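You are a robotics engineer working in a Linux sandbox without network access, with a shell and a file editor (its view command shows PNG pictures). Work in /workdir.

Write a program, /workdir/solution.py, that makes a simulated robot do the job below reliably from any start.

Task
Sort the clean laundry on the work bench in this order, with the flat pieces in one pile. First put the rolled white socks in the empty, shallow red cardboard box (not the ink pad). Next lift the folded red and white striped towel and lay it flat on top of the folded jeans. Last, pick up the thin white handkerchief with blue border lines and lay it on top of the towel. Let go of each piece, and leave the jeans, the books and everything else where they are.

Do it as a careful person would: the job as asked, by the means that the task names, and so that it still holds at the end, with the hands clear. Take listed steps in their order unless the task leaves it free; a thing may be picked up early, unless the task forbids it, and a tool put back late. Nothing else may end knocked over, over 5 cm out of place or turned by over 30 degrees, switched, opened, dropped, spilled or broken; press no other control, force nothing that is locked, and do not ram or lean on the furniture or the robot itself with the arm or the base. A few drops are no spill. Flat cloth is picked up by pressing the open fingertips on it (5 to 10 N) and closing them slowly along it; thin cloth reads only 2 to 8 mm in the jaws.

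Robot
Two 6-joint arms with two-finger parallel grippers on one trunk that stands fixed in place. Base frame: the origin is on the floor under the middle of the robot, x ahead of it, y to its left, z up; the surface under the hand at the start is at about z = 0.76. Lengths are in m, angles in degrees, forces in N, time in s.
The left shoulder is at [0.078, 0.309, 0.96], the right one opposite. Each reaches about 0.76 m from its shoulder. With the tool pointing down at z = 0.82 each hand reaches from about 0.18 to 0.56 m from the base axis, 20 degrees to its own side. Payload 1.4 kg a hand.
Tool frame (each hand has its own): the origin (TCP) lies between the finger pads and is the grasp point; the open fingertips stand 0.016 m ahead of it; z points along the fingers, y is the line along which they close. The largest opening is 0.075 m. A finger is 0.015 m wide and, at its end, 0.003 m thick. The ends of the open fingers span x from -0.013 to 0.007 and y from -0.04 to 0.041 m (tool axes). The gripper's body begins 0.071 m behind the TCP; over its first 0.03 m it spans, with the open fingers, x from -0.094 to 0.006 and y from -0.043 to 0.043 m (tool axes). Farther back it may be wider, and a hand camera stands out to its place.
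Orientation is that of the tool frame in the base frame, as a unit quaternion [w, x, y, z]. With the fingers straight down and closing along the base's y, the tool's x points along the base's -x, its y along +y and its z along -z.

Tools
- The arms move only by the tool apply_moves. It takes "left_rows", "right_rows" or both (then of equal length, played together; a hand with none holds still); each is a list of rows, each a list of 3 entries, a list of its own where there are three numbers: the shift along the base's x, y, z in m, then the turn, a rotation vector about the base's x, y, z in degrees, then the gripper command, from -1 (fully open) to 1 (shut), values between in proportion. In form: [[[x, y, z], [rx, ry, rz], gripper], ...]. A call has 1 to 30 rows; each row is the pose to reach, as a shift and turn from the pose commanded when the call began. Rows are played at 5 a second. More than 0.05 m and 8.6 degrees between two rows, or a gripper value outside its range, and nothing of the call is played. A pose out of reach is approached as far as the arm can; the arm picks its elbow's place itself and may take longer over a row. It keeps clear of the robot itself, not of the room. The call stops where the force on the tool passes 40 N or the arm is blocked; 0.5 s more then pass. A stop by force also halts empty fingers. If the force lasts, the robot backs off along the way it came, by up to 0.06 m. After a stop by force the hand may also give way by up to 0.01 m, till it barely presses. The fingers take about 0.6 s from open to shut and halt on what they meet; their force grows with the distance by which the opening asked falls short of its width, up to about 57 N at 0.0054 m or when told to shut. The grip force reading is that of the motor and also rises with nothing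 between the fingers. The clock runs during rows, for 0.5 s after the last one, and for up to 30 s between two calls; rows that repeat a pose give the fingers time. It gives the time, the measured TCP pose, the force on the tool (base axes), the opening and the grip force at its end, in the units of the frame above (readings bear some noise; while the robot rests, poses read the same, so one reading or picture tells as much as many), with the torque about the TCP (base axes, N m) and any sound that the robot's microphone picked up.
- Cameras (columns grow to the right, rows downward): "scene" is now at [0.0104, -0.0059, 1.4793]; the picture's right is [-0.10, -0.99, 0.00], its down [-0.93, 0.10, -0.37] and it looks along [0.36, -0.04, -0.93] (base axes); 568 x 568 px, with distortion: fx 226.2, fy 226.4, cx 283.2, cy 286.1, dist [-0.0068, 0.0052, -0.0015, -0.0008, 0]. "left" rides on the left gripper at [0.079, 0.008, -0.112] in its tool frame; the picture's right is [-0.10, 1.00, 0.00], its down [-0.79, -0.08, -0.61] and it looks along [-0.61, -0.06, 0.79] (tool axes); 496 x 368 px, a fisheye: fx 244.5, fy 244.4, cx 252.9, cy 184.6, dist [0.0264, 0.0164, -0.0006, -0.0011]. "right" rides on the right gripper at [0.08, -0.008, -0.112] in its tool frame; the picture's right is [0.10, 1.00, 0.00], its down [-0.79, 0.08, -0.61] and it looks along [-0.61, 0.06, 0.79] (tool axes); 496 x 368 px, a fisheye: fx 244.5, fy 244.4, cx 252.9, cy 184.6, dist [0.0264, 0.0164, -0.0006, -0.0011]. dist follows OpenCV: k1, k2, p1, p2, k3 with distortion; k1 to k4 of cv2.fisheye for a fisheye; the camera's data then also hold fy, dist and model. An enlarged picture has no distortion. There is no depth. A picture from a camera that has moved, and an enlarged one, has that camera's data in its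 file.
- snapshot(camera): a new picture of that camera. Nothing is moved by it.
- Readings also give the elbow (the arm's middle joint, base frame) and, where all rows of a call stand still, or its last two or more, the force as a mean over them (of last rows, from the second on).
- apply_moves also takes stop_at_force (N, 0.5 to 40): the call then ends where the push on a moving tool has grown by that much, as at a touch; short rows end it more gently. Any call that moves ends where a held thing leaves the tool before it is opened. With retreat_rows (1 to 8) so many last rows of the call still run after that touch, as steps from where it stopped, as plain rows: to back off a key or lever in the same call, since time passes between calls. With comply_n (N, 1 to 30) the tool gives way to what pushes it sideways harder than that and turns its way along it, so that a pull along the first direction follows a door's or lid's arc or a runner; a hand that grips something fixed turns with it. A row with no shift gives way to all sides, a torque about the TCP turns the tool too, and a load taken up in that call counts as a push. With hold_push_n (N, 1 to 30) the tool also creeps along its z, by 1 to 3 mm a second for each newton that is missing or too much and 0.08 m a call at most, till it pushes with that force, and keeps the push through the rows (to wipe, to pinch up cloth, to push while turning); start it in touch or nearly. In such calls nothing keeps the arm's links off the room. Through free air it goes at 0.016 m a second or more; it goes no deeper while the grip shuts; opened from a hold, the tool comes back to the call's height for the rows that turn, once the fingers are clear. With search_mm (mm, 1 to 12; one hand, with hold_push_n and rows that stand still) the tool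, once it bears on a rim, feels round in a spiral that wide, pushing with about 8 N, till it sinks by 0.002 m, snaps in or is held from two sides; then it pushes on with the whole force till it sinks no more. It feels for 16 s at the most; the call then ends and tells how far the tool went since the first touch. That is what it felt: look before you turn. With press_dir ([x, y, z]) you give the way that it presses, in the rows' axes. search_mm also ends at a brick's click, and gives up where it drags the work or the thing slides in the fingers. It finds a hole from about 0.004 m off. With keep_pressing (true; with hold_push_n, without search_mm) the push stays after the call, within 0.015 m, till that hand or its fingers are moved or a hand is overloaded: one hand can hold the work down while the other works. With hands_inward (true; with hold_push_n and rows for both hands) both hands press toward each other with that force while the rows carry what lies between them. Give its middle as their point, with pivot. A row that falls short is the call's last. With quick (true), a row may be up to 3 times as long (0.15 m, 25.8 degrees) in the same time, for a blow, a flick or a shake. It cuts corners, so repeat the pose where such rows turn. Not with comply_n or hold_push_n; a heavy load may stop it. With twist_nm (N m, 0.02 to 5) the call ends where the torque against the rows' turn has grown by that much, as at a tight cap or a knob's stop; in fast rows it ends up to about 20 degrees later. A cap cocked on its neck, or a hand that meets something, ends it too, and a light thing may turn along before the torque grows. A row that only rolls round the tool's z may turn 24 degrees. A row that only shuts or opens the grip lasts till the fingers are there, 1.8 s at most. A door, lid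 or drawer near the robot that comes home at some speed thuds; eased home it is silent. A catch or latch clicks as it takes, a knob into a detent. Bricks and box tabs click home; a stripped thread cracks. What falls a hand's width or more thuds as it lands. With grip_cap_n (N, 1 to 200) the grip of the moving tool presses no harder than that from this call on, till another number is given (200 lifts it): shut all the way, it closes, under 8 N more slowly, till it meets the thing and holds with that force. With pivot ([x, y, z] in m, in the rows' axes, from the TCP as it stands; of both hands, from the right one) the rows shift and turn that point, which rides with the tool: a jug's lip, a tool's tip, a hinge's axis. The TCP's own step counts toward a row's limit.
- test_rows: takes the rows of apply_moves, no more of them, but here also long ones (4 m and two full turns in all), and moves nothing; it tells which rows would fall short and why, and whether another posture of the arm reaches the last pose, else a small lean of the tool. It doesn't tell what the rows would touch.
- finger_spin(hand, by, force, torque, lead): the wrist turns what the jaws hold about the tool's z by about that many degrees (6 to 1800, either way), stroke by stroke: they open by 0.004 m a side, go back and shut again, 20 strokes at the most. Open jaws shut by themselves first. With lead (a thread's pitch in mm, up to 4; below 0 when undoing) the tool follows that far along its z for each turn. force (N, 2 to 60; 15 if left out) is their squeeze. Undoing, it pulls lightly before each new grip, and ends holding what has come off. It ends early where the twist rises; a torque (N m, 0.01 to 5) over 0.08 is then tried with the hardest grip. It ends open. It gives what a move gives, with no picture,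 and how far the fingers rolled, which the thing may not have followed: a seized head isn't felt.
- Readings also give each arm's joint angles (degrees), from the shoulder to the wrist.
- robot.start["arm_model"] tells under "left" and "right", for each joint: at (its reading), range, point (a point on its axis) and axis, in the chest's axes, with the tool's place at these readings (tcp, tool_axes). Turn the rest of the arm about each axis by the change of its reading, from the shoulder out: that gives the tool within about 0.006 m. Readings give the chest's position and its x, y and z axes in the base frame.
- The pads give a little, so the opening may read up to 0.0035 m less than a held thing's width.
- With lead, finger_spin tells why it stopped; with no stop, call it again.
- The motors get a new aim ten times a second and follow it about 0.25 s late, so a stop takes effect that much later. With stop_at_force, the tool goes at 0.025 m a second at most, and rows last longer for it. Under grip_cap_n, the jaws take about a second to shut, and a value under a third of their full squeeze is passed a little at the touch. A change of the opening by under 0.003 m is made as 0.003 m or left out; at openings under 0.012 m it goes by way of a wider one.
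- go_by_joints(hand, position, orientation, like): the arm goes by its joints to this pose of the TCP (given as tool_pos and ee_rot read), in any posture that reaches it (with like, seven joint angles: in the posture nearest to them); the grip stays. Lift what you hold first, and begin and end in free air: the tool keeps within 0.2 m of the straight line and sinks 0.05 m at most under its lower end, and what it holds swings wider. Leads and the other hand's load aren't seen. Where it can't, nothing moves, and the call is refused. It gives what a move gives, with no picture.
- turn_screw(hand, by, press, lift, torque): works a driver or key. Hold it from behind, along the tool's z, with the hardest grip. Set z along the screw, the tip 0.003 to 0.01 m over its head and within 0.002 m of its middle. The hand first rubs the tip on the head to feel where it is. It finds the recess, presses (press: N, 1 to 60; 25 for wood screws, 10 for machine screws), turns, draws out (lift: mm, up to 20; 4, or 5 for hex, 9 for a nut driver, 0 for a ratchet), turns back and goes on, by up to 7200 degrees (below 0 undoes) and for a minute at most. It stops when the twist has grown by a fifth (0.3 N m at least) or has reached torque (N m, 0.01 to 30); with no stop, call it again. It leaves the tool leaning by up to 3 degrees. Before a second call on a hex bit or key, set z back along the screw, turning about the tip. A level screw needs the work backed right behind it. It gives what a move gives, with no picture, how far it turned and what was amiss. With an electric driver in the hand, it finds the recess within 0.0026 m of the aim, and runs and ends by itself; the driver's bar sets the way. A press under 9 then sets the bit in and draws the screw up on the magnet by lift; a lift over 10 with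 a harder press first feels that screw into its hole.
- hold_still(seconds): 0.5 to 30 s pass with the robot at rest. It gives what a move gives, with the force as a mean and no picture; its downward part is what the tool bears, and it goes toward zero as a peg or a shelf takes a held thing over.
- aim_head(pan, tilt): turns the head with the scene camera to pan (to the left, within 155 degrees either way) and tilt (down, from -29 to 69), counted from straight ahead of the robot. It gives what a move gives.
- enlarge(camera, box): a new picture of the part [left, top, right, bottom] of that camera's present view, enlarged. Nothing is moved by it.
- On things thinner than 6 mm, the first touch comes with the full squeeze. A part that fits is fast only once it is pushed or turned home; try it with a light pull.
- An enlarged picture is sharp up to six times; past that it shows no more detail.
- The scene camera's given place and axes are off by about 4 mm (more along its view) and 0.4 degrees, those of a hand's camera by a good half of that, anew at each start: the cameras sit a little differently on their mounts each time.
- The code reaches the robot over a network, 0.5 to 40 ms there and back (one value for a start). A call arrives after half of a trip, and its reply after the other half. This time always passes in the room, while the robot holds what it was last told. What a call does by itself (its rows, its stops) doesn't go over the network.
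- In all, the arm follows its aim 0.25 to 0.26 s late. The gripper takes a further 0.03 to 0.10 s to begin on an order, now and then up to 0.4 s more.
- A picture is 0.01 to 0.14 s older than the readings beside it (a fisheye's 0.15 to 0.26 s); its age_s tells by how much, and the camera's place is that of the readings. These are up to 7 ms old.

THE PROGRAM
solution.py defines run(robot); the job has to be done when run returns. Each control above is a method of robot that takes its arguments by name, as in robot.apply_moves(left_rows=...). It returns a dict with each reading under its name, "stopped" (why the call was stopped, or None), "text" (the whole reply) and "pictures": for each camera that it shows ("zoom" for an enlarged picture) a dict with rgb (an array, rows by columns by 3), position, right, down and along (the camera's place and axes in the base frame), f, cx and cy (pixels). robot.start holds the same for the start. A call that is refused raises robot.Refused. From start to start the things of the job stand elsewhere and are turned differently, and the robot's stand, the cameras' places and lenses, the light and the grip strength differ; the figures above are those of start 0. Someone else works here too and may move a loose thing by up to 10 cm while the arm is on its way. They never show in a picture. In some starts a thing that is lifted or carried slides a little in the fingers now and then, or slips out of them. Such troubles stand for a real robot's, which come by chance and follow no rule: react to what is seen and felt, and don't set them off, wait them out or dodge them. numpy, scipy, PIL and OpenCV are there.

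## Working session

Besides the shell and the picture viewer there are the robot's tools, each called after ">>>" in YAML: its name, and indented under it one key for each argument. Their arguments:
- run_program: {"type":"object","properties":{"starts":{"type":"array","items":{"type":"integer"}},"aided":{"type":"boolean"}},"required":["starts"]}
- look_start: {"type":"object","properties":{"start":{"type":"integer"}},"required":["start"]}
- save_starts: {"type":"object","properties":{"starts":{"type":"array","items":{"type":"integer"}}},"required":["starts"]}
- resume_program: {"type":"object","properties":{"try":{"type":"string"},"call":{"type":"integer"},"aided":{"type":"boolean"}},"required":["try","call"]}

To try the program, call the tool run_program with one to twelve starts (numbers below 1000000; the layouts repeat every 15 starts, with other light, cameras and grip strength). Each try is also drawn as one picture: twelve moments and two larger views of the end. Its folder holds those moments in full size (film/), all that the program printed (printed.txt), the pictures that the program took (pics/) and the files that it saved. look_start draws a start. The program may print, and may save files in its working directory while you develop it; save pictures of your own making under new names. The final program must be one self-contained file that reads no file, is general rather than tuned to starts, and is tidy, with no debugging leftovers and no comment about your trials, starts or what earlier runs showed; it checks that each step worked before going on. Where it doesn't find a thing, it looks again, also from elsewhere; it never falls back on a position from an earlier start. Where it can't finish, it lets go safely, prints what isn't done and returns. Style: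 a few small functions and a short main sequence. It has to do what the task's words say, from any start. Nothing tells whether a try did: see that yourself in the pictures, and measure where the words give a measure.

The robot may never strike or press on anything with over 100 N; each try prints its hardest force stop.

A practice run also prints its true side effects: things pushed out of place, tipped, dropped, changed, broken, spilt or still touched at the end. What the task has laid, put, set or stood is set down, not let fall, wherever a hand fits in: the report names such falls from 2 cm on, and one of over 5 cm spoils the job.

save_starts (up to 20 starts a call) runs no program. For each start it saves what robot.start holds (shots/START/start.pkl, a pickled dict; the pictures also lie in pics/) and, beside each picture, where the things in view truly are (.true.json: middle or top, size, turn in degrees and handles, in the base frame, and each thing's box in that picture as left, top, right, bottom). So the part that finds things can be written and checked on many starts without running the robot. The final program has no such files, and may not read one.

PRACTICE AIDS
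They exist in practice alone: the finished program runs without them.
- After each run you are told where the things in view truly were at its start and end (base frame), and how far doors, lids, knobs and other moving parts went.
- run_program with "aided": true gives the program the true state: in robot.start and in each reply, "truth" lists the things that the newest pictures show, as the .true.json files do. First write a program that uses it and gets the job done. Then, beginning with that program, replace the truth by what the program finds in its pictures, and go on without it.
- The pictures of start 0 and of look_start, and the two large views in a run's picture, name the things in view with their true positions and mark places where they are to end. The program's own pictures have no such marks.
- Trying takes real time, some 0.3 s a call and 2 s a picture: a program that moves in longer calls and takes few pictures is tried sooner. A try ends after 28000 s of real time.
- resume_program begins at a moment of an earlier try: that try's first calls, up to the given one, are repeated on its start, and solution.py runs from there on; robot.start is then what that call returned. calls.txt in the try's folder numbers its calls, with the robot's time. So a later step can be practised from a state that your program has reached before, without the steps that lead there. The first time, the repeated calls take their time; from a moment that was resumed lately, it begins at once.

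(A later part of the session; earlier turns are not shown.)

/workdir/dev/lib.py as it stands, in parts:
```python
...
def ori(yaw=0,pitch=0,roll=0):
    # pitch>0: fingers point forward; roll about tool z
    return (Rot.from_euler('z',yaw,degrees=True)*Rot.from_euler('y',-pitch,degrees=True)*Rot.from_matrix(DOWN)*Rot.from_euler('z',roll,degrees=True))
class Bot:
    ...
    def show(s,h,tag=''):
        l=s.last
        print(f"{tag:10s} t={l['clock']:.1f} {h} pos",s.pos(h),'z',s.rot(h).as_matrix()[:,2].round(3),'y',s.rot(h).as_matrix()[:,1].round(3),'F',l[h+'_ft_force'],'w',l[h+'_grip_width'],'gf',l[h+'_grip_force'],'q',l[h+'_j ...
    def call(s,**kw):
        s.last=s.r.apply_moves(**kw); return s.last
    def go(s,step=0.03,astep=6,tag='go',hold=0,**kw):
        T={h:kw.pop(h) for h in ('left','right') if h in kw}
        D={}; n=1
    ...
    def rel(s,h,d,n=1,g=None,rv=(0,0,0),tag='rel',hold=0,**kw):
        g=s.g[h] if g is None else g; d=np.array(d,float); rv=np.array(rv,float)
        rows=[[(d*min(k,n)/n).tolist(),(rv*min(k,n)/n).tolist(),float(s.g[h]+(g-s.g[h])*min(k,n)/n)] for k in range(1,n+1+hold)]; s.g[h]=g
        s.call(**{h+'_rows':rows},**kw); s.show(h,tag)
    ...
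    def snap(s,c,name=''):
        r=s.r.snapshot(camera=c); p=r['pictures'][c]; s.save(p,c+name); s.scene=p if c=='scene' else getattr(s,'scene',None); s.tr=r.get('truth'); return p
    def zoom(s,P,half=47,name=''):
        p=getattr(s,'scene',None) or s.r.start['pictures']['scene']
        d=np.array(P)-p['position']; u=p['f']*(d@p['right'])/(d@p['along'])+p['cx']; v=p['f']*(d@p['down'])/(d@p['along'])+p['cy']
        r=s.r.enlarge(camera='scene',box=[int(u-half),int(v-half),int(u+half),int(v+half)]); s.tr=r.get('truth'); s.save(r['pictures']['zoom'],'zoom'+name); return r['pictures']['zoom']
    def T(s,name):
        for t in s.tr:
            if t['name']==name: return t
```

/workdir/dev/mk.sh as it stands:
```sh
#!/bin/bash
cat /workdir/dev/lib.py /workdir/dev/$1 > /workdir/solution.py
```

>>> run_program:
  starts: [0]
  aided: true

```text
start 0: the program ran to its end; ended at 9 s after 17 calls; force stops 0; side effects: none; picture: runs/002_start0/film.png
truly, at the start (base frame, m): rolled socks middle [0.379, 0.4, 0.79], turned -140.0 degrees; red box top [0.373, 0.214, 0.764], turned -162.0 degrees; folded tea towel middle [0.416, -0.457, 0.858], turned -90.0 degrees; folded jeans middle [0.444, -0.179, 0.776], turned 95.0 degrees; handkerchief middle [0.607, 0.167, 0.779], its own corners [[0.481, 0.291, 0.779], [0.485, 0.042, 0.78], [0.733, 0.049, 0.779], [0.73, 0.29, 0.781]], 100% lying open; book middle [0.426, -0.449, 0.835], turned -90.0 degrees; book middle [0.426, -0.449, 0.805], turned -90.0 degrees; book middle [0.426, -0.449, 0.775], turned -90.0 degrees; red card box middle [0.373, 0.214, 0.773], turned -162.0 degrees; iron middle [0.68, 0.407, 0.921], turned -98.0 degrees; right bench drawer middle [0.415, -0.434, 0.645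], slid to 0.0 (shut 0.0, open 0.32); iron heat dial middle [0.68, 0.404, 0.909], turned to 0.0 degrees (shut 0.0, open 270.0); rubber stamp middle [0.675, -0.357, 0.799], turned -90.0 degrees; table ironing board middle [0.606, 0.268, 0.769], turned -90.0 degrees; sponge middle [0.704, -0.107, 0.776]
truly, at the end (base frame, m): rolled socks middle [0.379, 0.4, 0.79], turned -140.0 degrees; red box top [0.373, 0.214, 0.764], turned -162.0 degrees; folded tea towel middle [0.416, -0.457, 0.858], turned -90.0 degrees; folded jeans middle [0.444, -0.179, 0.776], turned 95.0 degrees; handkerchief middle [0.607, 0.167, 0.779], its own corners [[0.481, 0.291, 0.779], [0.485, 0.042, 0.78], [0.733, 0.049, 0.779], [0.73, 0.29, 0.781]], 100% lying open; book middle [0.426, -0.449, 0.835], turned -90.0 degrees; book middle [0.426, -0.449, 0.805], turned -90.0 degrees; book middle [0.426, -0.449, 0.775], turned -90.0 degrees; recipe card middle [0.282, -0.669, 0.761], turned -90.0 degrees; right bench drawer middle [0.415, -0.434, 0.645], slid to 0.0 (shut 0.0, open 0.32); recipe card middle [0.387, -0.669, 0.761], turned -90.0 degrees; cassette middle [0.522, -0.598, 0.764], turned -100.0 degrees; cassette middle [0.518, -0.728, 0.764], turned -82.0 degrees; disc player play key middle [0.652, -0.582, 0.801], slid to -0.0 (shut 0.0, open 0.002); red card box middle [0.373, 0.214, 0.773], turned -162.0 degrees; disc player skip key middle [0.652, -0.611, 0.801], slid to -0.0 (shut 0.0, open 0.002)
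truly, parts that move: right bench drawer slides from 0 (shut) to 320 (open) mm: 0 at the start, 0 to 0 on the way, 0 at the end; iron heat dial turns from 0 (shut) to 270 (open) degrees: 0 at the start, 0 to 0 on the way, 0 at the end; disc player play key slides from 0 (shut) to 2 (open) mm: -0 at the start, -0 to -0 on the way, -0 at the end; disc player skip key slides from 0 (shut) to 2 (open) mm: -0 at the start, -0 to -0 on the way, -0 at the end
ntre': [0.444, -0.179, 0.776], 'size': [0.281, 0.341, 0.031], 'yaw': 95.0, 'tilt': 0, 'foot_top_z': [0.759, 0.792]}, {'name': 'handkerchief', 'centre': [0.607, 0.167, 0.779], 'corners': [[0.733, 0.049, 0.779], [0.73, 0.29, 0.781], [0.481, 0.291, 0.779], [0.485, 0.042, 0.78]], 'top_z': 0.789, 'own_corners': [[0.481, 0.291, 0.779], [0.485, 0.042, 0.78], [0.733, 0.049, 0.779], [0.73, 0.29, 0.781]], 'lies_open': 1.0}, {'name': 'book', 'centre': [0.426, -0.449, 0.835], 'size': [0.182, 0.128, 0.03], 'yaw': -90.0, 'tilt': 0, 'foot_top_z': [0.82, 0.85]}, {'name': 'book', 'centre': [0.426, -0.449, 0.805], 'size': [0.182, 0.128, 0.03], 'yaw': -90.0, 'tilt': 0, 'foot_top_z': [0.79, 0.82]}, {'name': 'book', 'centre': [0.426, -0.449, 0.775], 'size': [0.182, 0.128, 0.03], 'yaw': -90.0, 'tilt': 0, 'foot_top_z': [0.76, 0.79]}, {'name': 'recipe card', 'centre': [0.282, -0.669, 0.761], 'size': [0.127, 0.076, 0.002], 'yaw': -90.0, 'tilt': 0, 'foot_top_z': [0.76, 0.762]}, {'name': 'recipe card', 'centre': [0.387, -0.669, 0.761], 'size': [0.127, 0.076, 0.002], 'yaw': -90.0, 'tilt': 0, 'foot_top_z': [0.76, 0.762]}, {'name': 'right bench drawer', 'centre': [0.415, -0.434, 0.645], 'handles': [[0.198, -0.435, 0.669]], 'moves': 'slides', 'axis': [-1.0, -0.01, 0.0], 'now': 0.0, 'shut_open': [0.0, 0.32]}, {'name': 'cassette', 'centre': [0.522, -0.598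, 0.764], 'size': [0.1, 0.064, 0.009], 'yaw': -100.0, 'tilt': 0, 'foot_top_z': [0.76, 0.769]}, {'name': 'red card box', 'centre': [0.373, 0.214, 0.773], 'size': [0.112, 0.17, 0.026], 'yaw': -162.0, 'tilt': 0, 'foot_top_z': [0.76, 0.786]}, {'name': 'cassette', 'centre': [0.518, -0.728, 0.764], 'size': [0.1, 0.064, 0.009], 'yaw': -82.0, 'tilt': 0, 'foot_top_z': [0.76, 0.769]}, {'name': 'disc player play key', 'centre': [0.652, -0.582, 0.801], 'handles': [[0.652, -0.582, 0.803]], 'moves': 'slides', 'axis': [0.0, 0.0, -1.0], 'now': -0.0, 'shut_open': [0.0, 0.002]}, {'name': 'disc player skip key', 'centre': [0.652, -0.611, 0.801], 'handles': [[0.652, -0.611, 0.803]], 'moves': 'slides', 'axis': [0.0, 0.0, -1.0], 'now': -0.0, 'shut_open': [0.0, 0.002]}], 'pictures': {}}
go         t=7.7 right pos [ 0.2892 -0.4586  0.8601] z [ 0.87  -0.004 -0.492] y [-0.007  1.    -0.02 ] F [-1.0, -0.7, 3.6] w 0.0749 gf 0.0 q [-55.9, -11.6, 0.0, 162.9, -16.2, 44.0, -37.1] None
go         t=8.8 right pos [ 0.2872 -0.4603  0.8586] z [ 0.872 -0.015 -0.489] y [0.102 0.983 0.152] F [-1.5, 3.2, 0.4] w 0.0749 gf 0.1 q [-58.2, -9.3, 0.0, 161.8, -16.6, 42.8, -27.0] None
```

```bash
cd /workdir; ls -R runs/002_start0 | head -80; cut -c1-900 runs/002_start0/printed.txt; cat runs/002_start0/calls.txt | cut -c1-200
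```

```text
runs/002_start0:
01_scene.pkl
01_scene.png
02_zoom.pkl
02_zoom.png
03_zoom.pkl
03_zoom.png
04_zoom.pkl
04_zoom.png
05_zoom.pkl
05_zoom.png
06_wide.pkl
06_wide.png
07_right.pkl
07_right.png
08_right.pkl
08_right.png
09_scene.pkl
09_scene.png
10_right.pkl
10_right.png
11_scene.pkl
11_scene.png
calls.txt
film
film.png
pics
printed.txt
solution.py

runs/002_start0/film:
00_0s.png
01_0s.png
02_4s.png
03_4s.png
04_4s.png
05_8s.png
06_8s.png
07_9s.png
08_9s.png
09_9s.png
10_9s.png
11_9s.png

runs/002_start0/pics:
000_left.json
000_left.png
000_right.json
000_right.png
000_scene.json
000_scene.png
003_scene.json
003_scene.png
004_zoom.json
004_zoom.png
005_zoom.json
005_zoom.png
006_zoom.json
006_zoom.png
007_zoom.json
007_zoom.png
008_zoom.json
008_zoom.png
010_right.json
010_right.png
013_right.json
013_right.png
014_scene.json
014_scene.png
016_right.json
016_right.png
017_scene.json
017_scene.png
go         t=2.5 left pos [0.2296 0.4723 1.019 ] z [-0.01 -0.   -1.  ] y [-0.414  0.91   0.004] F [0.1, -0.1, -0.6] w 0.0749 gf 0.1 q [-42.0, 3.5, 0.0, 92.3, 84.8, 90.4, -17.6] None
go         t=2.5 right pos [ 0.2229 -0.4758  1.0342] z [ 0.008 -0.009 -1.   ] y [ 0.538  0.843 -0.003] F [-2.4, 3.3, -2.2] w 0.0749 gf 0.1 q [-44.8, 2.8, 0.0, 89.2, 87.3, 90.1, -12.4] None
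clock: 2.5
left_tool_pos: [0.2296, 0.4723, 1.019]
left_ee_rot: [-0.005, -0.212, 0.977, 0.001]
left_ft_force: [0.1, -0.1, -0.6]
left_wrist_torque: [0.02, 0.02, -0.02]
left_grip_width: 0.0749
left_grip_force: 0.1
left_joint angles: [-42.0, 3.5, 0.0, 92.3, 84.8, 90.4, -17.6]
left_elbow: [0.087, 0.324, 1.224]
right_tool_pos: [0.2229, -0.4758, 1.0342]
right_ee_rot: [0.005, 0.28, 0.96, -0.003]
right_ft_force: [-2.4, 3.3, -2.2]
right_wrist_torque: [-0.03, -0.02, -0.04]
right_grip_width: 0.0749
right_grip_force: 0.1
right_joint angles: [-44.8, 2.8, 0.0, 89.2, 87.3, 90.1, -12.4]
right_elbow: [0.083, -0.3231, 1.2241]
right hand out of reach, approached as far as the arm can: row 10 (row 10: joint 4 at its end (1 is at the shoulder); short by 0.01 m and 1.0 degrees)
left joints allow a turn about the tool's z of: [100.0, -140.0]
right joints allow a turn about the tool's z of: [120.0, -90.0]
chest position: [-0.0001, -0.0001, 0.9601]
chest axes: [[1.0, 0.0, 0.0], [0.0, 1.0, 0.0], [0.0, 0.0, 1.0]]
head pan, tilt: [-6.0, 68.5]
dict_keys(['stopped', 'text', 'clock', 'left_tool_pos', 'left_ee_rot', 'left_ft_force', 'left_wrist_torque', 'left_grip_width', 'left_grip_force', 'left_joint angles', 'left_elbow', 'right_tool_pos', 'right_ee_rot', 'right_ft_force', 'right_wrist_torque', 'right_grip_width', 'right_grip_force', 'right_joint angles', 'right_elbow', 'right hand out of reach, approached as far as the arm can', "left joints allow a turn about the tool's z of", "right joints allow a turn about the tool's z of", 'chest position', 'chest axes', 'head pan, tilt', 'truth', 'pictures']) dict_keys([]) 1.9886248111724854
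clock: 3.6
left_tool_pos: [0.2296, 0.4723, 1.019]
left_ee_rot: [-0.005, -0.212, 0.977, 0.001]
left_ft_force: [-0.2, -0.7, -1.6]
left_wrist_torque: [0.04, -0.05, -0.05]
left_grip_width: 0.0749
left_grip_force: 0.0
left_joint angles: [-42.0, 3.5, 0.0, 92.3, 84.8, 90.4, -17.6]
left_elbow: [0.087, 0.324, 1.224]
right_tool_pos: [0.223, -0.4757, 1.0342]
right_ee_rot: [0.005, 0.28, 0.96, -0.003]
right_ft_force: [-2.0, 1.7, -2.0]
right_wrist_torque: [-0.03, 0.01, -0.07]
right_grip_width: 0.0749
right_grip_force: 0.0
right_joint angles: [-44.8, 2.8, 0.0, 89.2, 87.3, 90.1, -12.4]
right_elbow: [0.083, -0.3231, 1.2241]
chest position: [-0.0001, -0.0001, 0.9601]
chest axes: [[1.0, 0.0, 0.0], [0.0, 1.0, 0.0], [0.0, 0.0, 1.0]]
head pan, tilt: [-0.1, 60.0] dict_keys([])
[{'name': 'rolled socks', 'centre': [0.379, 0.4, 0.79], 'size': [0.085, 0.07, 0.059], 'yaw': -140.0, 'tilt': 0, 'foot_top_z': [0.76, 0.819]}, {'name': 'red box', 'top': [0.373, 0.214, 0.764], 'size': [0.106, 0.164], 'yaw': -162.0}, {'name': 'folded tea towel', 'centre': [0.416, -0.457, 0.858], 'size': [0.158, 0.164, 0.017], 'yaw': -90.0, 'tilt': 0, 'foot_top_z': [0.85, 0.867]}, {'name': 'folded jeans', 'centre': [0.444, -0.179, 0.776], 'size': [0.281, 0.341, 0.031], 'yaw': 95.0, 'tilt': 0, 'foot_top_z': [0.759, 0.792]}, {'name': 'handkerchief', 'centre': [0.607, 0.167, 0.779], 'corners': [[0.733, 0.049, 0.779], [0.73, 0.29, 0.781], [0.481, 0.291, 0.779], [0.485, 0.042, 0.78]], 'top_z': 0.789, 'own_corners': [[0.481, 0.291, 0.779], [0.485, 0.042, 0.78], [0.733, 0.049, 0.779], [0.73, 0.29, 0.781]], 'lies_open': 1.0}, {'name': 'book', 'centre': [0.426, -0.449, 0.835], 'size': [0.182, 0.128,
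{'position': array([ 0.0212, -0.    ,  1.4884]), 'right': array([-0.001, -1.   ,  0.   ]), 'down': array([-0.8664,  0.0008, -0.4993]), 'along': array([ 0.4993, -0.0005, -0.8664]), 'f': 1363.2, 'cx': 984.6, 'cy': 217.0, 'age_s': 0.022} (568, 568, 3) 3.897437810897827
{'position': array([ 0.0212, -0.    ,  1.4884]), 'right': array([-0.001, -1.   ,  0.   ]), 'down': array([-0.8664,  0.0008, -0.4993]), 'along': array([ 0.4993, -0.0005, -0.8664]), 'f': 1356.2, 'cx': -551.2, 'cy': 337.1, 'age_s': 0.028} (568, 568, 3) 4.646894216537476
{'position': array([ 0.0212, -0.    ,  1.4884]), 'right': array([-0.001, -1.   ,  0.   ]), 'down': array([-0.8664,  0.0008, -0.4993]), 'along': array([ 0.4993, -0.0005, -0.8664]), 'f': 1366.7, 'cx': 538.6, 'cy': 519.4, 'age_s': 0.035} (568, 568, 3) 5.115870952606201
{'position': array([ 0.0212, -0.    ,  1.4884]), 'right': array([-0.001, -1.   ,  0.   ]), 'down': array([-0.8664,  0.0008, -0.4993]), 'along': array([ 0.4993, -0.0005, -0.8664]), 'f': 1363.2, 'cx': -5.0, 'cy': 301.9, 'age_s': 0.021} (568, 568, 3) 5.531533718109131
1.49 times; it has an f, cx and cy of its own
go         t=5.9 right pos [ 0.277  -0.4597  0.9586] z [ 0.484  0.002 -0.875] y [0.005 1.    0.005] F [1.4, -3.7, 2.2] w 0.0749 gf 0.1 q [-42.5, -13.6, 0.0, 122.4, 49.0, 70.7, -38.4] None
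{'stopped': None, 'text': 'right hand would fall short: row 1 (row 1: joint 3 at its end (1 is at the shoulder); short by 0.005 m and 3.0 degrees; no clear posture reaches the last pose from here; it does with the tool turned by [0.0, 15.0, 0.0] degrees about the base axes)', 'right hand would fall short': 'row 1 (row 1: joint 3 at its end (1 is at the shoulder); short by 0.005 m and 3.0 degrees; no clear posture reaches the last pose from here; it does with the tool turned by [0.0, 15.0, 0.0] degrees about the base axes)', 'truth': [{'name': 'rolled socks', 'centre': [0.379, 0.4, 0.79], 'size': [0.085, 0.07, 0.059], 'yaw': -140.0, 'tilt': 0, 'foot_top_z': [0.76, 0.819]}, {'name': 'red box', 'top': [0.373, 0.214, 0.764], 'size': [0.106, 0.164], 'yaw': -162.0}, {'name': 'folded tea towel', 'centre': [0.416, -0.457, 0.858], 'size': [0.158, 0.164, 0.017], 'yaw': -90.0, 'tilt': 0, 'foot_top_
go         t=7.7 right pos [ 0.2892 -0.4586  0.8601] z [ 0.87  -0.004 -0.492] y [-0.007  1.    -0.02 ] F [-1.0, -0.7, 3.6] w 0.0749 gf 0.0 q [-55.9, -11.6, 0.0, 162.9, -16.2, 44.0, -37.1] None
go         t=8.8 right pos [ 0.2872 -0.4603  0.8586] z [ 0.872 -0.015 -0.489] y [0.102 0.983 0.152] F [-1.5, 3.2, 0.4] w 0.0749 gf 0.1 q [-58.2, -9.3, 0.0, 161.8, -16.6, 42.8, -27.0] None
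1 2.5 s apply_moves
2 3.6 s aim_head
3 3.6 s snapshot
4 3.7 s enlarge
5 3.7 s enlarge
6 3.8 s enlarge
7 3.8 s enlarge
8 3.8 s enlarge
9 5.9 s apply_moves
10 5.9 s snapshot
11 6.0 s test_rows
12 7.7 s apply_moves
13 7.7 s snapshot
14 7.7 s snapshot
15 8.8 s apply_moves
16 8.8 s snapshot
17 8.8 s snapshot
```

View /workdir/runs/002_start0/film.png

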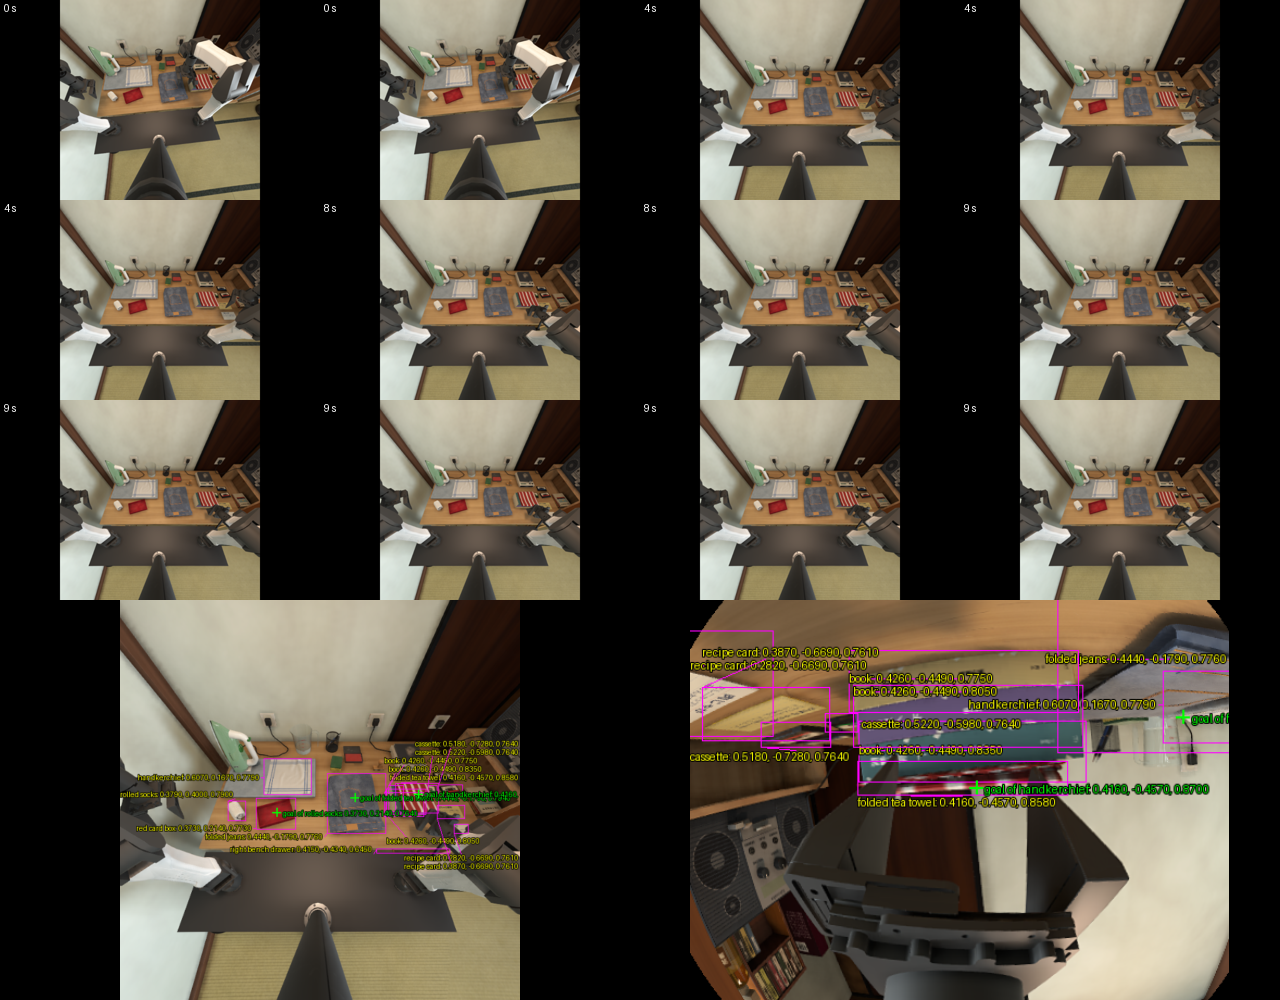

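```bash
cd /workdir; cat > dev/tile.py <<'E'
import sys, cv2, numpy as np, glob, os
def tile(files,out,cols=4,w=480):
    ims=[]
    for f in files:
        im=cv2.imread(f); s=min(w/im.shape[1],w/im.shape[0]); im=cv2.resize(im,None,fx=s,fy=s,interpolation=cv2.INTER_AREA if s<1 else cv2.INTER_CUBIC)
        cv2.putText(im,'/'.join(f.split('/')[-2:])[-40:],(3,14),0,.45,(0,255,255),1); ims.append(im)
    rows=[]
    for i in range(0,len(ims),cols):
        r=ims[i:i+cols]; h=max(x.shape[0] for x in r); c=np.zeros((h,w*cols,3),np.uint8)
        for k,x in enumerate(r): c[:x.shape[0],k*w:k*w+x.shape[1]]=x
        rows.append(c)
    cv2.imwrite(out,np.vstack(rows))
if __name__=='__main__':
    tile(sys.argv[3:],'/workdir/dev/t.png',int(sys.argv[1]),int(sys.argv[2]))
E
python3 dev/tile.py 3 568 runs/002_start0/0[2-8]*.png runs/002_start0/10*.png runs/002_start0/11*.png; grep -n "out of reach" runs/002_start0/printed.txt | cut -c1-100
```

```text
20:right hand out of reach, approached as far as the arm can: row 10 (row 10: joint 4 at its end (1 
26:dict_keys(['stopped', 'text', 'clock', 'left_tool_pos', 'left_ee_rot', 'left_ft_force', 'left_wri
```

View /workdir/dev/t.png

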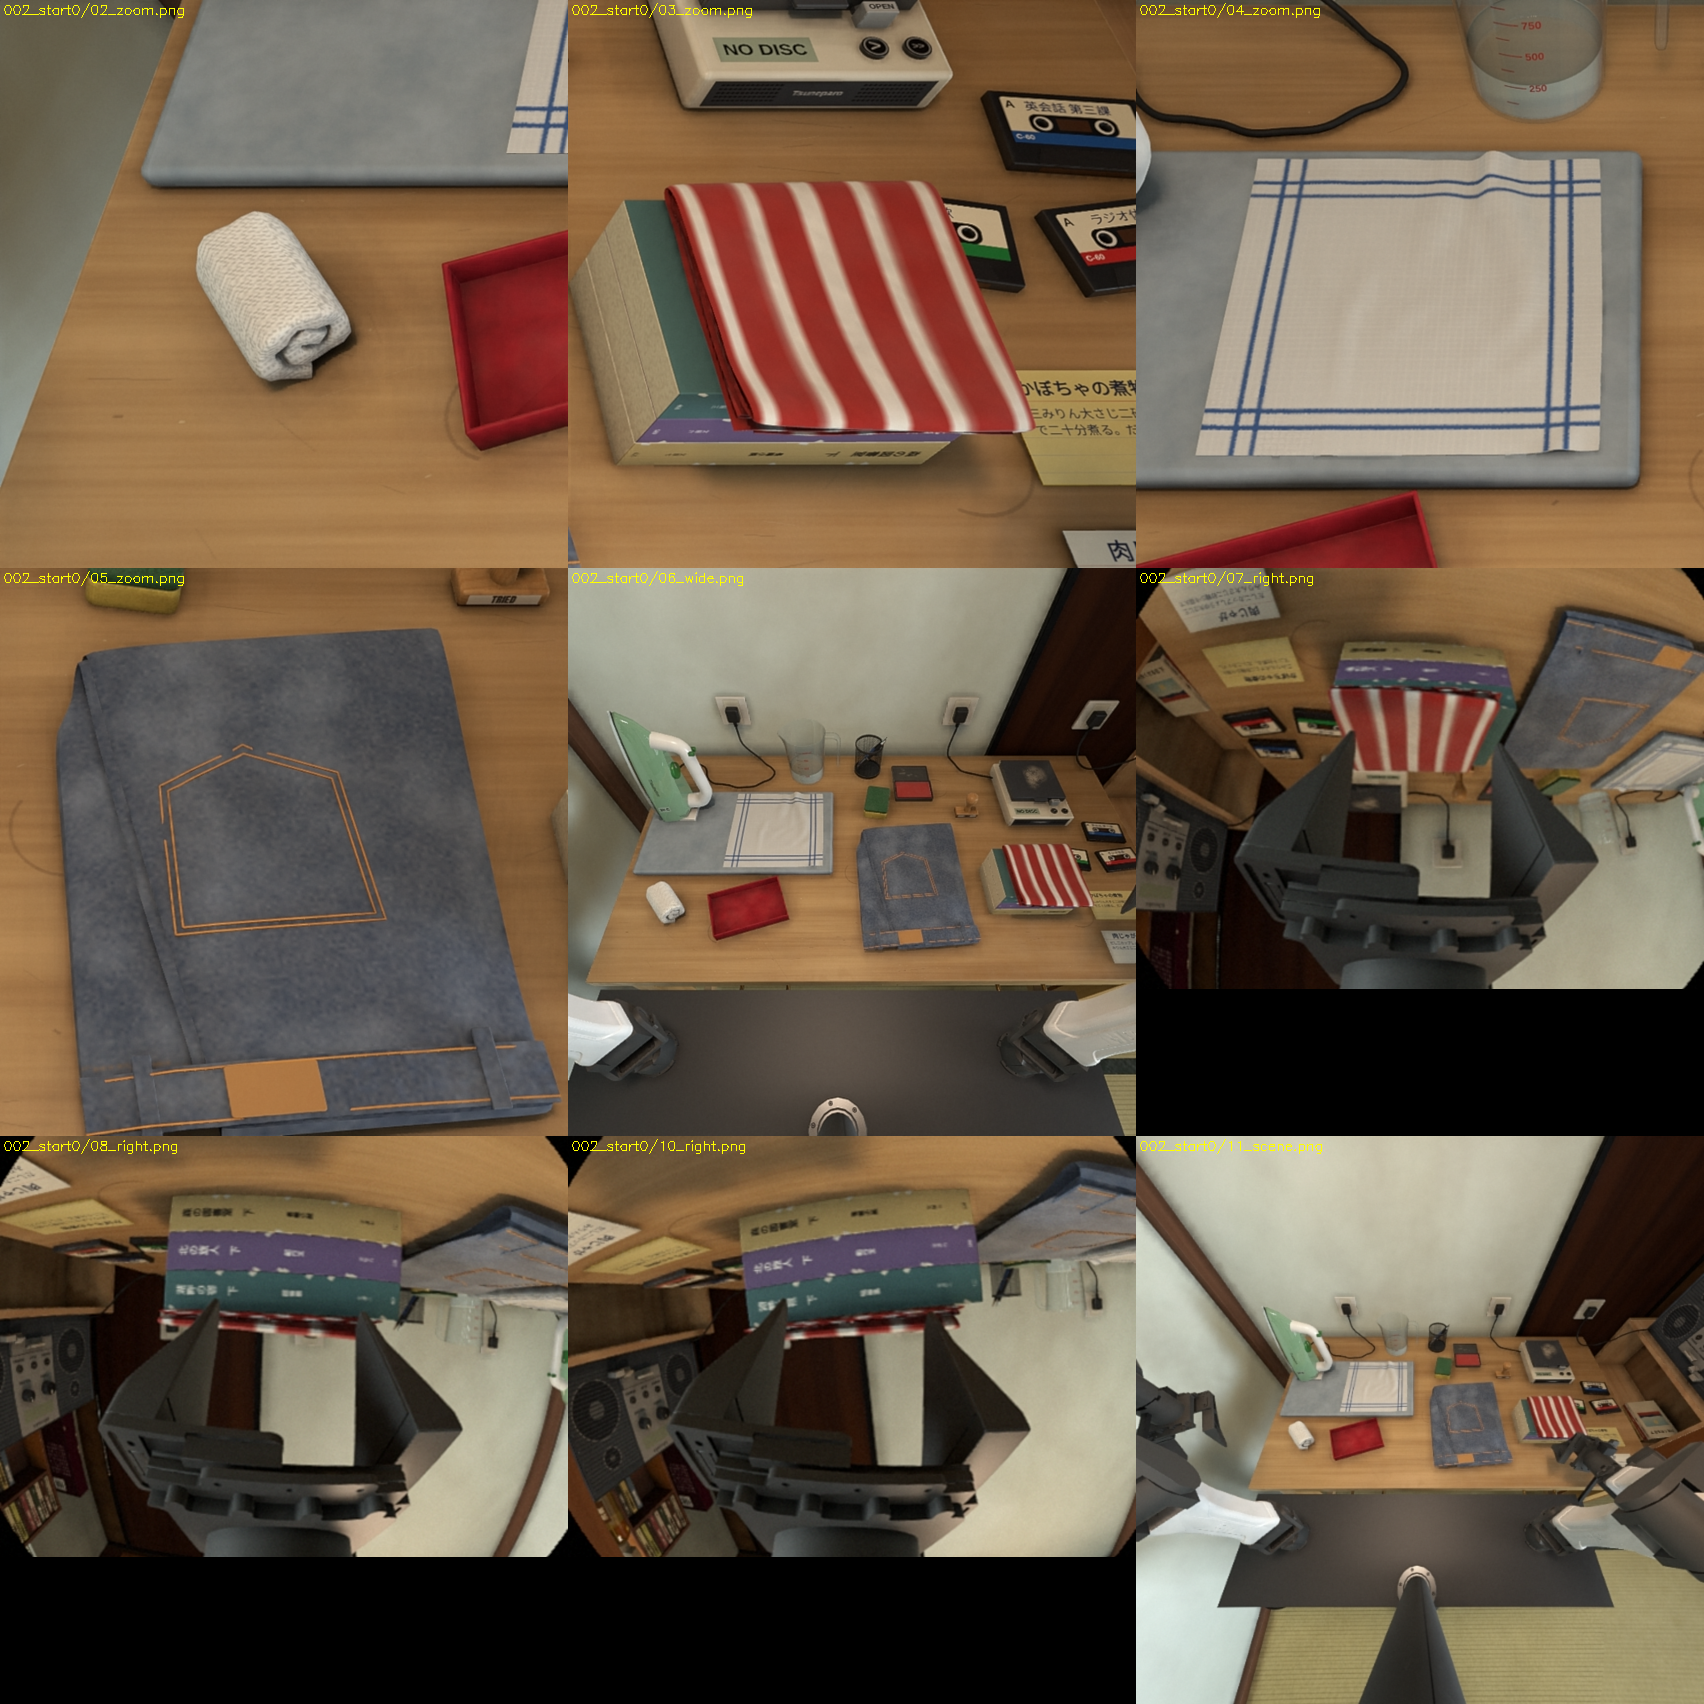

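```bash
cd /workdir; python3 - <<'E'
import re
s=open('dev/lib.py').read()
s=s.replace("""l['stopped'])\n""","""l['stopped'])
        for ln in l['text'].split('\\n'):
            if not ln.startswith(('clock','left_','right_','chest','head','left joints','right joints')): print('      !',ln)
""",1)
open('dev/lib.py','w').write(s)
E
cat > dev/e2.py <<'E'
def run(robot):
    b=Bot(robot)
    b.go(left=([.22,.48,1.02],ori(30,10)),right=([.22,-.54,1.03],ori(-40,15)))
    robot.aim_head(pan=0,tilt=60)
    b.snap('scene'); T={t['name']:t for t in b.tr}
    c=np.array(T['folded tea towel']['centre'])
    b.go(right=(c+[0,0,.1],ori(0,0)))
    b.go(right=(c+[0,0,.04],ori(0,0)))
    b.rel('right',[0,0,-.04],8,stop_at_force=6)
    b.rel('right',[0,0,0],5,hold_push_n=7)
    b.snap('right')
    b.rel('right',[0,0,0],15,g=1,hold=3,hold_push_n=7)
    b.snap('right')
    b.rel('right',[0,0,.05],5)
    b.snap('right'); b.zoom(c); print(b.T('folded tea towel'))
    b.rel('right',[0,0,-.04],5)
    b.rel('right',[0,0,0],3,g=-1)
    b.rel('right',[0,0,.08],3)
    b.go(right=([.22,-.54,1.03],ori(-40,15)))
    for pitch,roll in [(90,0),(90,90),(90,-90),(45,90)]:
        b.go(left=([.42,.0,1.0],ori(-40,pitch,roll)))
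        b.zoom([.38,.05,1.0],75)
    b.go(left=([.42,.0,1.0],ori(-40,90,90),0.))
    b.zoom([.38,.05,1.0],75); b.snap('left')
    b.go(left=([.42,.0,1.0],ori(-40,90,0),1.))
    b.zoom([.38,.05,1.0],75); b.snap('left')
E
dev/mk.sh e2.py
```

```text
(no output)
```

>>> run_program:
  starts: [0]
  aided: true

```text
start 0: the program ran to its end; ended at 50 s after 31 calls; force stops 0; side effects: none; picture: runs/003_start0/film.png
truly, at the start (base frame, m): rolled socks middle [0.379, 0.4, 0.79], turned -140.0 degrees; red box top [0.373, 0.214, 0.764], turned -162.0 degrees; folded tea towel middle [0.416, -0.457, 0.858], turned -90.0 degrees; folded jeans middle [0.444, -0.179, 0.776], turned 95.0 degrees; handkerchief middle [0.607, 0.167, 0.779], its own corners [[0.481, 0.291, 0.779], [0.485, 0.042, 0.78], [0.733, 0.049, 0.779], [0.73, 0.29, 0.781]], 100% lying open; book middle [0.426, -0.449, 0.835], turned -90.0 degrees; book middle [0.426, -0.449, 0.805], turned -90.0 degrees; book middle [0.426, -0.449, 0.775], turned -90.0 degrees; red card box middle [0.373, 0.214, 0.773], turned -162.0 degrees; iron middle [0.68, 0.407, 0.921], turned -98.0 degrees; right bench drawer middle [0.415, -0.434, 0.645], slid to 0.0 (shut 0.0, open 0.32); iron heat dial middle [0.68, 0.404, 0.909], turned to 0.0 degrees (shut 0.0, open 270.0); rubber stamp middle [0.675, -0.357, 0.799], turned -90.0 degrees; table ironing board middle [0.606, 0.268, 0.769], turned -90.0 degrees; sponge middle [0.704, -0.107, 0.776]
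truly, at the end (base frame, m): rolled socks middle [0.379, 0.4, 0.79], turned -140.0 degrees; folded tea towel middle [0.415, -0.477, 0.858], turned -92.0 degrees; folded jeans middle [0.444, -0.179, 0.776], turned 95.0 degrees; handkerchief middle [0.607, 0.167, 0.779], its own corners [[0.481, 0.291, 0.779], [0.485, 0.042, 0.78], [0.733, 0.049, 0.779], [0.73, 0.29, 0.781]], 100% lying open; book middle [0.426, -0.449, 0.835], turned -90.0 degrees; recipe card middle [0.282, -0.669, 0.761], turned -90.0 degrees; book middle [0.426, -0.449, 0.805], turned -90.0 degrees; red card box middle [0.373, 0.214, 0.773], turned -162.0 degrees; book middle [0.426, -0.449, 0.775], turned -90.0 degrees; recipe card middle [0.387, -0.669, 0.761], turned -90.0 degrees; sponge middle [0.704, -0.107, 0.776]; left bench drawer middle [0.411, 0.176, 0.645], slid to 0.0 (shut 0.0, open 0.32); cassette middle [0.522, -0.598, 0.764], turned -100.0 degrees; table ironing board middle [0.606, 0.268, 0.769], turned -90.0 degrees; cassette middle [0.518, -0.728, 0.764], turned -82.0 degrees; right bench drawer middle [0.415, -0.434, 0.645], slid to 0.0 (shut 0.0, open 0.32)
truly, parts that move: right bench drawer slides from 0 (shut) to 320 (open) mm: 0 at the start, 0 to 0 on the way, 0 at the end; iron heat dial turns from 0 (shut) to 270 (open) degrees: 0 at the start, 0 to 0 on the way, 0 at the end; disc player play key slides from 0 (shut) to 2 (open) mm: -0 at the start, -0 to -0 on the way, -0 at the end; disc player skip key slides from 0 (shut) to 2 (open) mm: -0 at the start, -0 to -0 on the way, -0 at the end; disc player open catch slides from 0 (shut) to 6 (open) mm: -0 at the start, -0 to -0 on the way, -0 at the end; left bench drawer slides from 0 (shut) to 320 (open) mm: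 0 at the start, 0 to 0 on the way, 0 at the end
02  1.    -0.006] F [1.3, 0.4, 5.7] w 0.0749 gf 0.1 q [-21.5, 38.2, 0.0, 75.9, 65.8, 90.4, -21.6] None
rel        t=15.0 right pos [ 0.42   -0.4627  0.8784] z [ 0.02  -0.032 -0.999] y [-0.006  0.999 -0.032] F [2.5, -1.9, 9.3] w 0.0 gf 43.9 q [-21.4, 37.6, 0.0, 77.6, 63.2, 91.3, -21.7] None
rel        t=16.5 right pos [ 0.4138 -0.4588  0.9049] z [-0.018 -0.01  -1.   ] y [-0.006  1.    -0.01 ] F [-7.5, 2.3, -1.9] w 0.0 gf 43.7 q [-21.4, 37.3, 0.0, 72.3, 71.1, 91.0, -21.6] None
{'name': 'folded tea towel', 'centre': [0.416, -0.45, 0.858], 'size': [0.158, 0.164, 0.017], 'yaw': -89.0, 'tilt': 0, 'foot_top_z': [0.85, 0.866]}
rel        t=18.0 right pos [ 0.4175 -0.46    0.8794] z [ 0.006 -0.014 -1.   ] y [-0.006  1.    -0.014] F [1.3, -0.4, 5.7] w 0.0 gf 44.5 q [-21.4, 37.9, 0.0, 76.9, 64.6, 90.6, -21.7] None
rel        t=20.2 right pos [ 0.4162 -0.458   0.8822] z [ 0.   -0.01 -1.  ] y [-0.002  1.    -0.01 ] F [-0.2, 0.9, 1.4] w 0.0749 gf 0.1 q [-21.3, 37.7, 0.0, 76.7, 65.4, 90.6, -21.5] None
rel        t=21.3 right pos [ 0.4154 -0.457   0.946 ] z [-0.014 -0.004 -1.   ] y [-0.008  1.    -0.004] F [-5.7, 2.4, -1.8] w 0.0749 gf 0.0 q [-21.3, 37.3, 0.0, 62.8, 80.5, 90.4, -21.6] None
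go         t=23.4 right pos [ 0.2206 -0.5435  1.0294] z [ 0.197 -0.167 -0.966] y [ 0.645  0.765 -0.001] F [3.1, -3.2, 3.3] w 0.0749 gf 0.1 q [-56.6, 1.2, 0.0, 91.3, 73.1, 85.9, -16.0] None
go         t=27.5 left pos [0.4198 0.0041 0.9983] z [ 0.773 -0.634 -0.01 ] y [ 0.634  0.774 -0.006] F [-2.3, 1.6, 1.5] w 0.0749 gf 0.2 q [39.5, 5.9, 0.0, 142.7, -58.0, 90.2, 0.3] None
go         t=31.2 left pos [ 0.4223 -0.0047  1.0049] z [ 0.763 -0.647 -0.004] y [0.006 0.001 1.   ] F [0.6, -0.5, 2.8] w 0.0749 gf 0.1 q [48.1, 16.1, 0.0, 143.2, -69.0, 97.8, -89.8] None
go         t=37.8 left pos [ 0.4186 -0.0011  0.999 ] z [ 0.771 -0.637  0.009] y [ 0.016  0.006 -1.   ] F [0.7, -1.4, -0.7] w 0.0749 gf 0.0 q [31.9, 17.2, 0.0, 144.8, -72.6, 82.3, 89.2] None
go         t=44.3 left pos [0.4212 0.002  1.0036] z [ 0.547 -0.466 -0.696] y [ 0.543 -0.435  0.718] F [-2.0, 3.8, -0.3] w 0.0749 gf 0.0 q [46.5, 6.8, 0.0, 108.5, 18.9, 94.4, -84.7] None
go         t=46.4 left pos [ 0.4192 -0.0007  0.9982] z [ 0.769 -0.639 -0.01 ] y [ 0.004 -0.011  1.   ] F [1.1, 0.0, 3.5] w 0.0374 gf 0.1 q [48.3, 16.8, 0.0, 144.5, -70.8, 98.6, -90.2] None
go         t=50.2 left pos [0.4177 0.0007 0.99  ] z [ 0.763 -0.646 -0.016] y [0.647 0.763 0.011] F [-0.3, -0.5, -3.2] w 0.0 gf 44.0 q [39.8, 7.5, 0.0, 143.1, -59.7, 89.6, -0.6] None
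```

```bash
cd /workdir; head -12 runs/003_start0/printed.txt | cut -c1-260; python3 dev/tile.py 4 480 runs/003_start0/0[2-9]*.png runs/003_start0/1*.png
```

```text
go         t=3.1 left pos [0.2198 0.4806 1.0174] z [ 0.135  0.083 -0.987] y [-0.491  0.871  0.006] F [-0.6, -0.1, -2.0] w 0.0749 gf 0.1 q [-47.1, -5.0, 0.0, 100.0, 76.3, 87.5, -17.4] None
go         t=3.1 right pos [ 0.2163 -0.5364  1.0278] z [ 0.197 -0.167 -0.966] y [ 0.643  0.766 -0.001] F [1.7, 0.0, 1.8] w 0.0749 gf 0.1 q [-56.5, -0.6, 0.0, 93.5, 72.8, 85.9, -15.9] None
go         t=6.4 right pos [ 0.4188 -0.4608  0.9619] z [ 0.014  0.002 -1.   ] y [0.006 1.    0.002] F [-8.1, 3.7, -3.1] w 0.0749 gf 0.1 q [-22.0, 37.5, 0.0, 58.7, 83.1, 89.6, -21.7] None
go         t=7.7 right pos [ 0.416  -0.4595  0.8976] z [-0.008  0.004 -1.   ] y [0.    1.    0.004] F [-8.0, 2.0, -1.2] w 0.0749 gf 0.0 q [-21.8, 38.0, 0.0, 72.8, 69.8, 89.9, -21.7] None
rel        t=9.3 right pos [ 0.4159 -0.4585  0.8843] z [-0.006 -0.    -1.   ] y [-0.002  1.     0.   ] F [-2.7, 1.6, -0.6] w 0.0749 gf 0.1 q [-21.6, 38.1, 0.0, 75.5, 66.7, 90.1, -21.7] stopped in row 6 (right hand): the force on the tool changed by as much as 
      ! stopped in row 6 (right hand): the force on the tool changed by as much as was asked; the commanded pose now lies on the row's line, as far along as the tool got
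rel        t=10.8 right pos [ 0.4174 -0.4591  0.8816] z [-0.002 -0.006 -1.   ] y [-0.002  1.    -0.006] F [1.3, 0.4, 5.7] w 0.0749 gf 0.1 q [-21.5, 38.2, 0.0, 75.9, 65.8, 90.4, -21.6] None
rel        t=15.0 right pos [ 0.42   -0.4627  0.8784] z [ 0.02  -0.032 -0.999] y [-0.006  0.999 -0.032] F [2.5, -1.9, 9.3] w 0.0 gf 43.9 q [-21.4, 37.6, 0.0, 77.6, 63.2, 91.3, -21.7] None
rel        t=16.5 right pos [ 0.4138 -0.4588  0.9049] z [-0.018 -0.01  -1.   ] y [-0.006  1.    -0.01 ] F [-7.5, 2.3, -1.9] w 0.0 gf 43.7 q [-21.4, 37.3, 0.0, 72.3, 71.1, 91.0, -21.6] None
{'name': 'folded tea towel', 'centre': [0.416, -0.45, 0.858], 'size': [0.158, 0.164, 0.017], 'yaw': -89.0, 'tilt': 0, 'foot_top_z': [0.85, 0.866]}
rel        t=18.0 right pos [ 0.4175 -0.46    0.8794] z [ 0.006 -0.014 -1.   ] y [-0.006  1.    -0.014] F [1.3, -0.4, 5.7] w 0.0 gf 44.5 q [-21.4, 37.9, 0.0, 76.9, 64.6, 90.6, -21.7] None
rel        t=20.2 right pos [ 0.4162 -0.458   0.8822] z [ 0.   -0.01 -1.  ] y [-0.002  1.    -0.01 ] F [-0.2, 0.9, 1.4] w 0.0749 gf 0.1 q [-21.3, 37.7, 0.0, 76.7, 65.4, 90.6, -21.5] None
```

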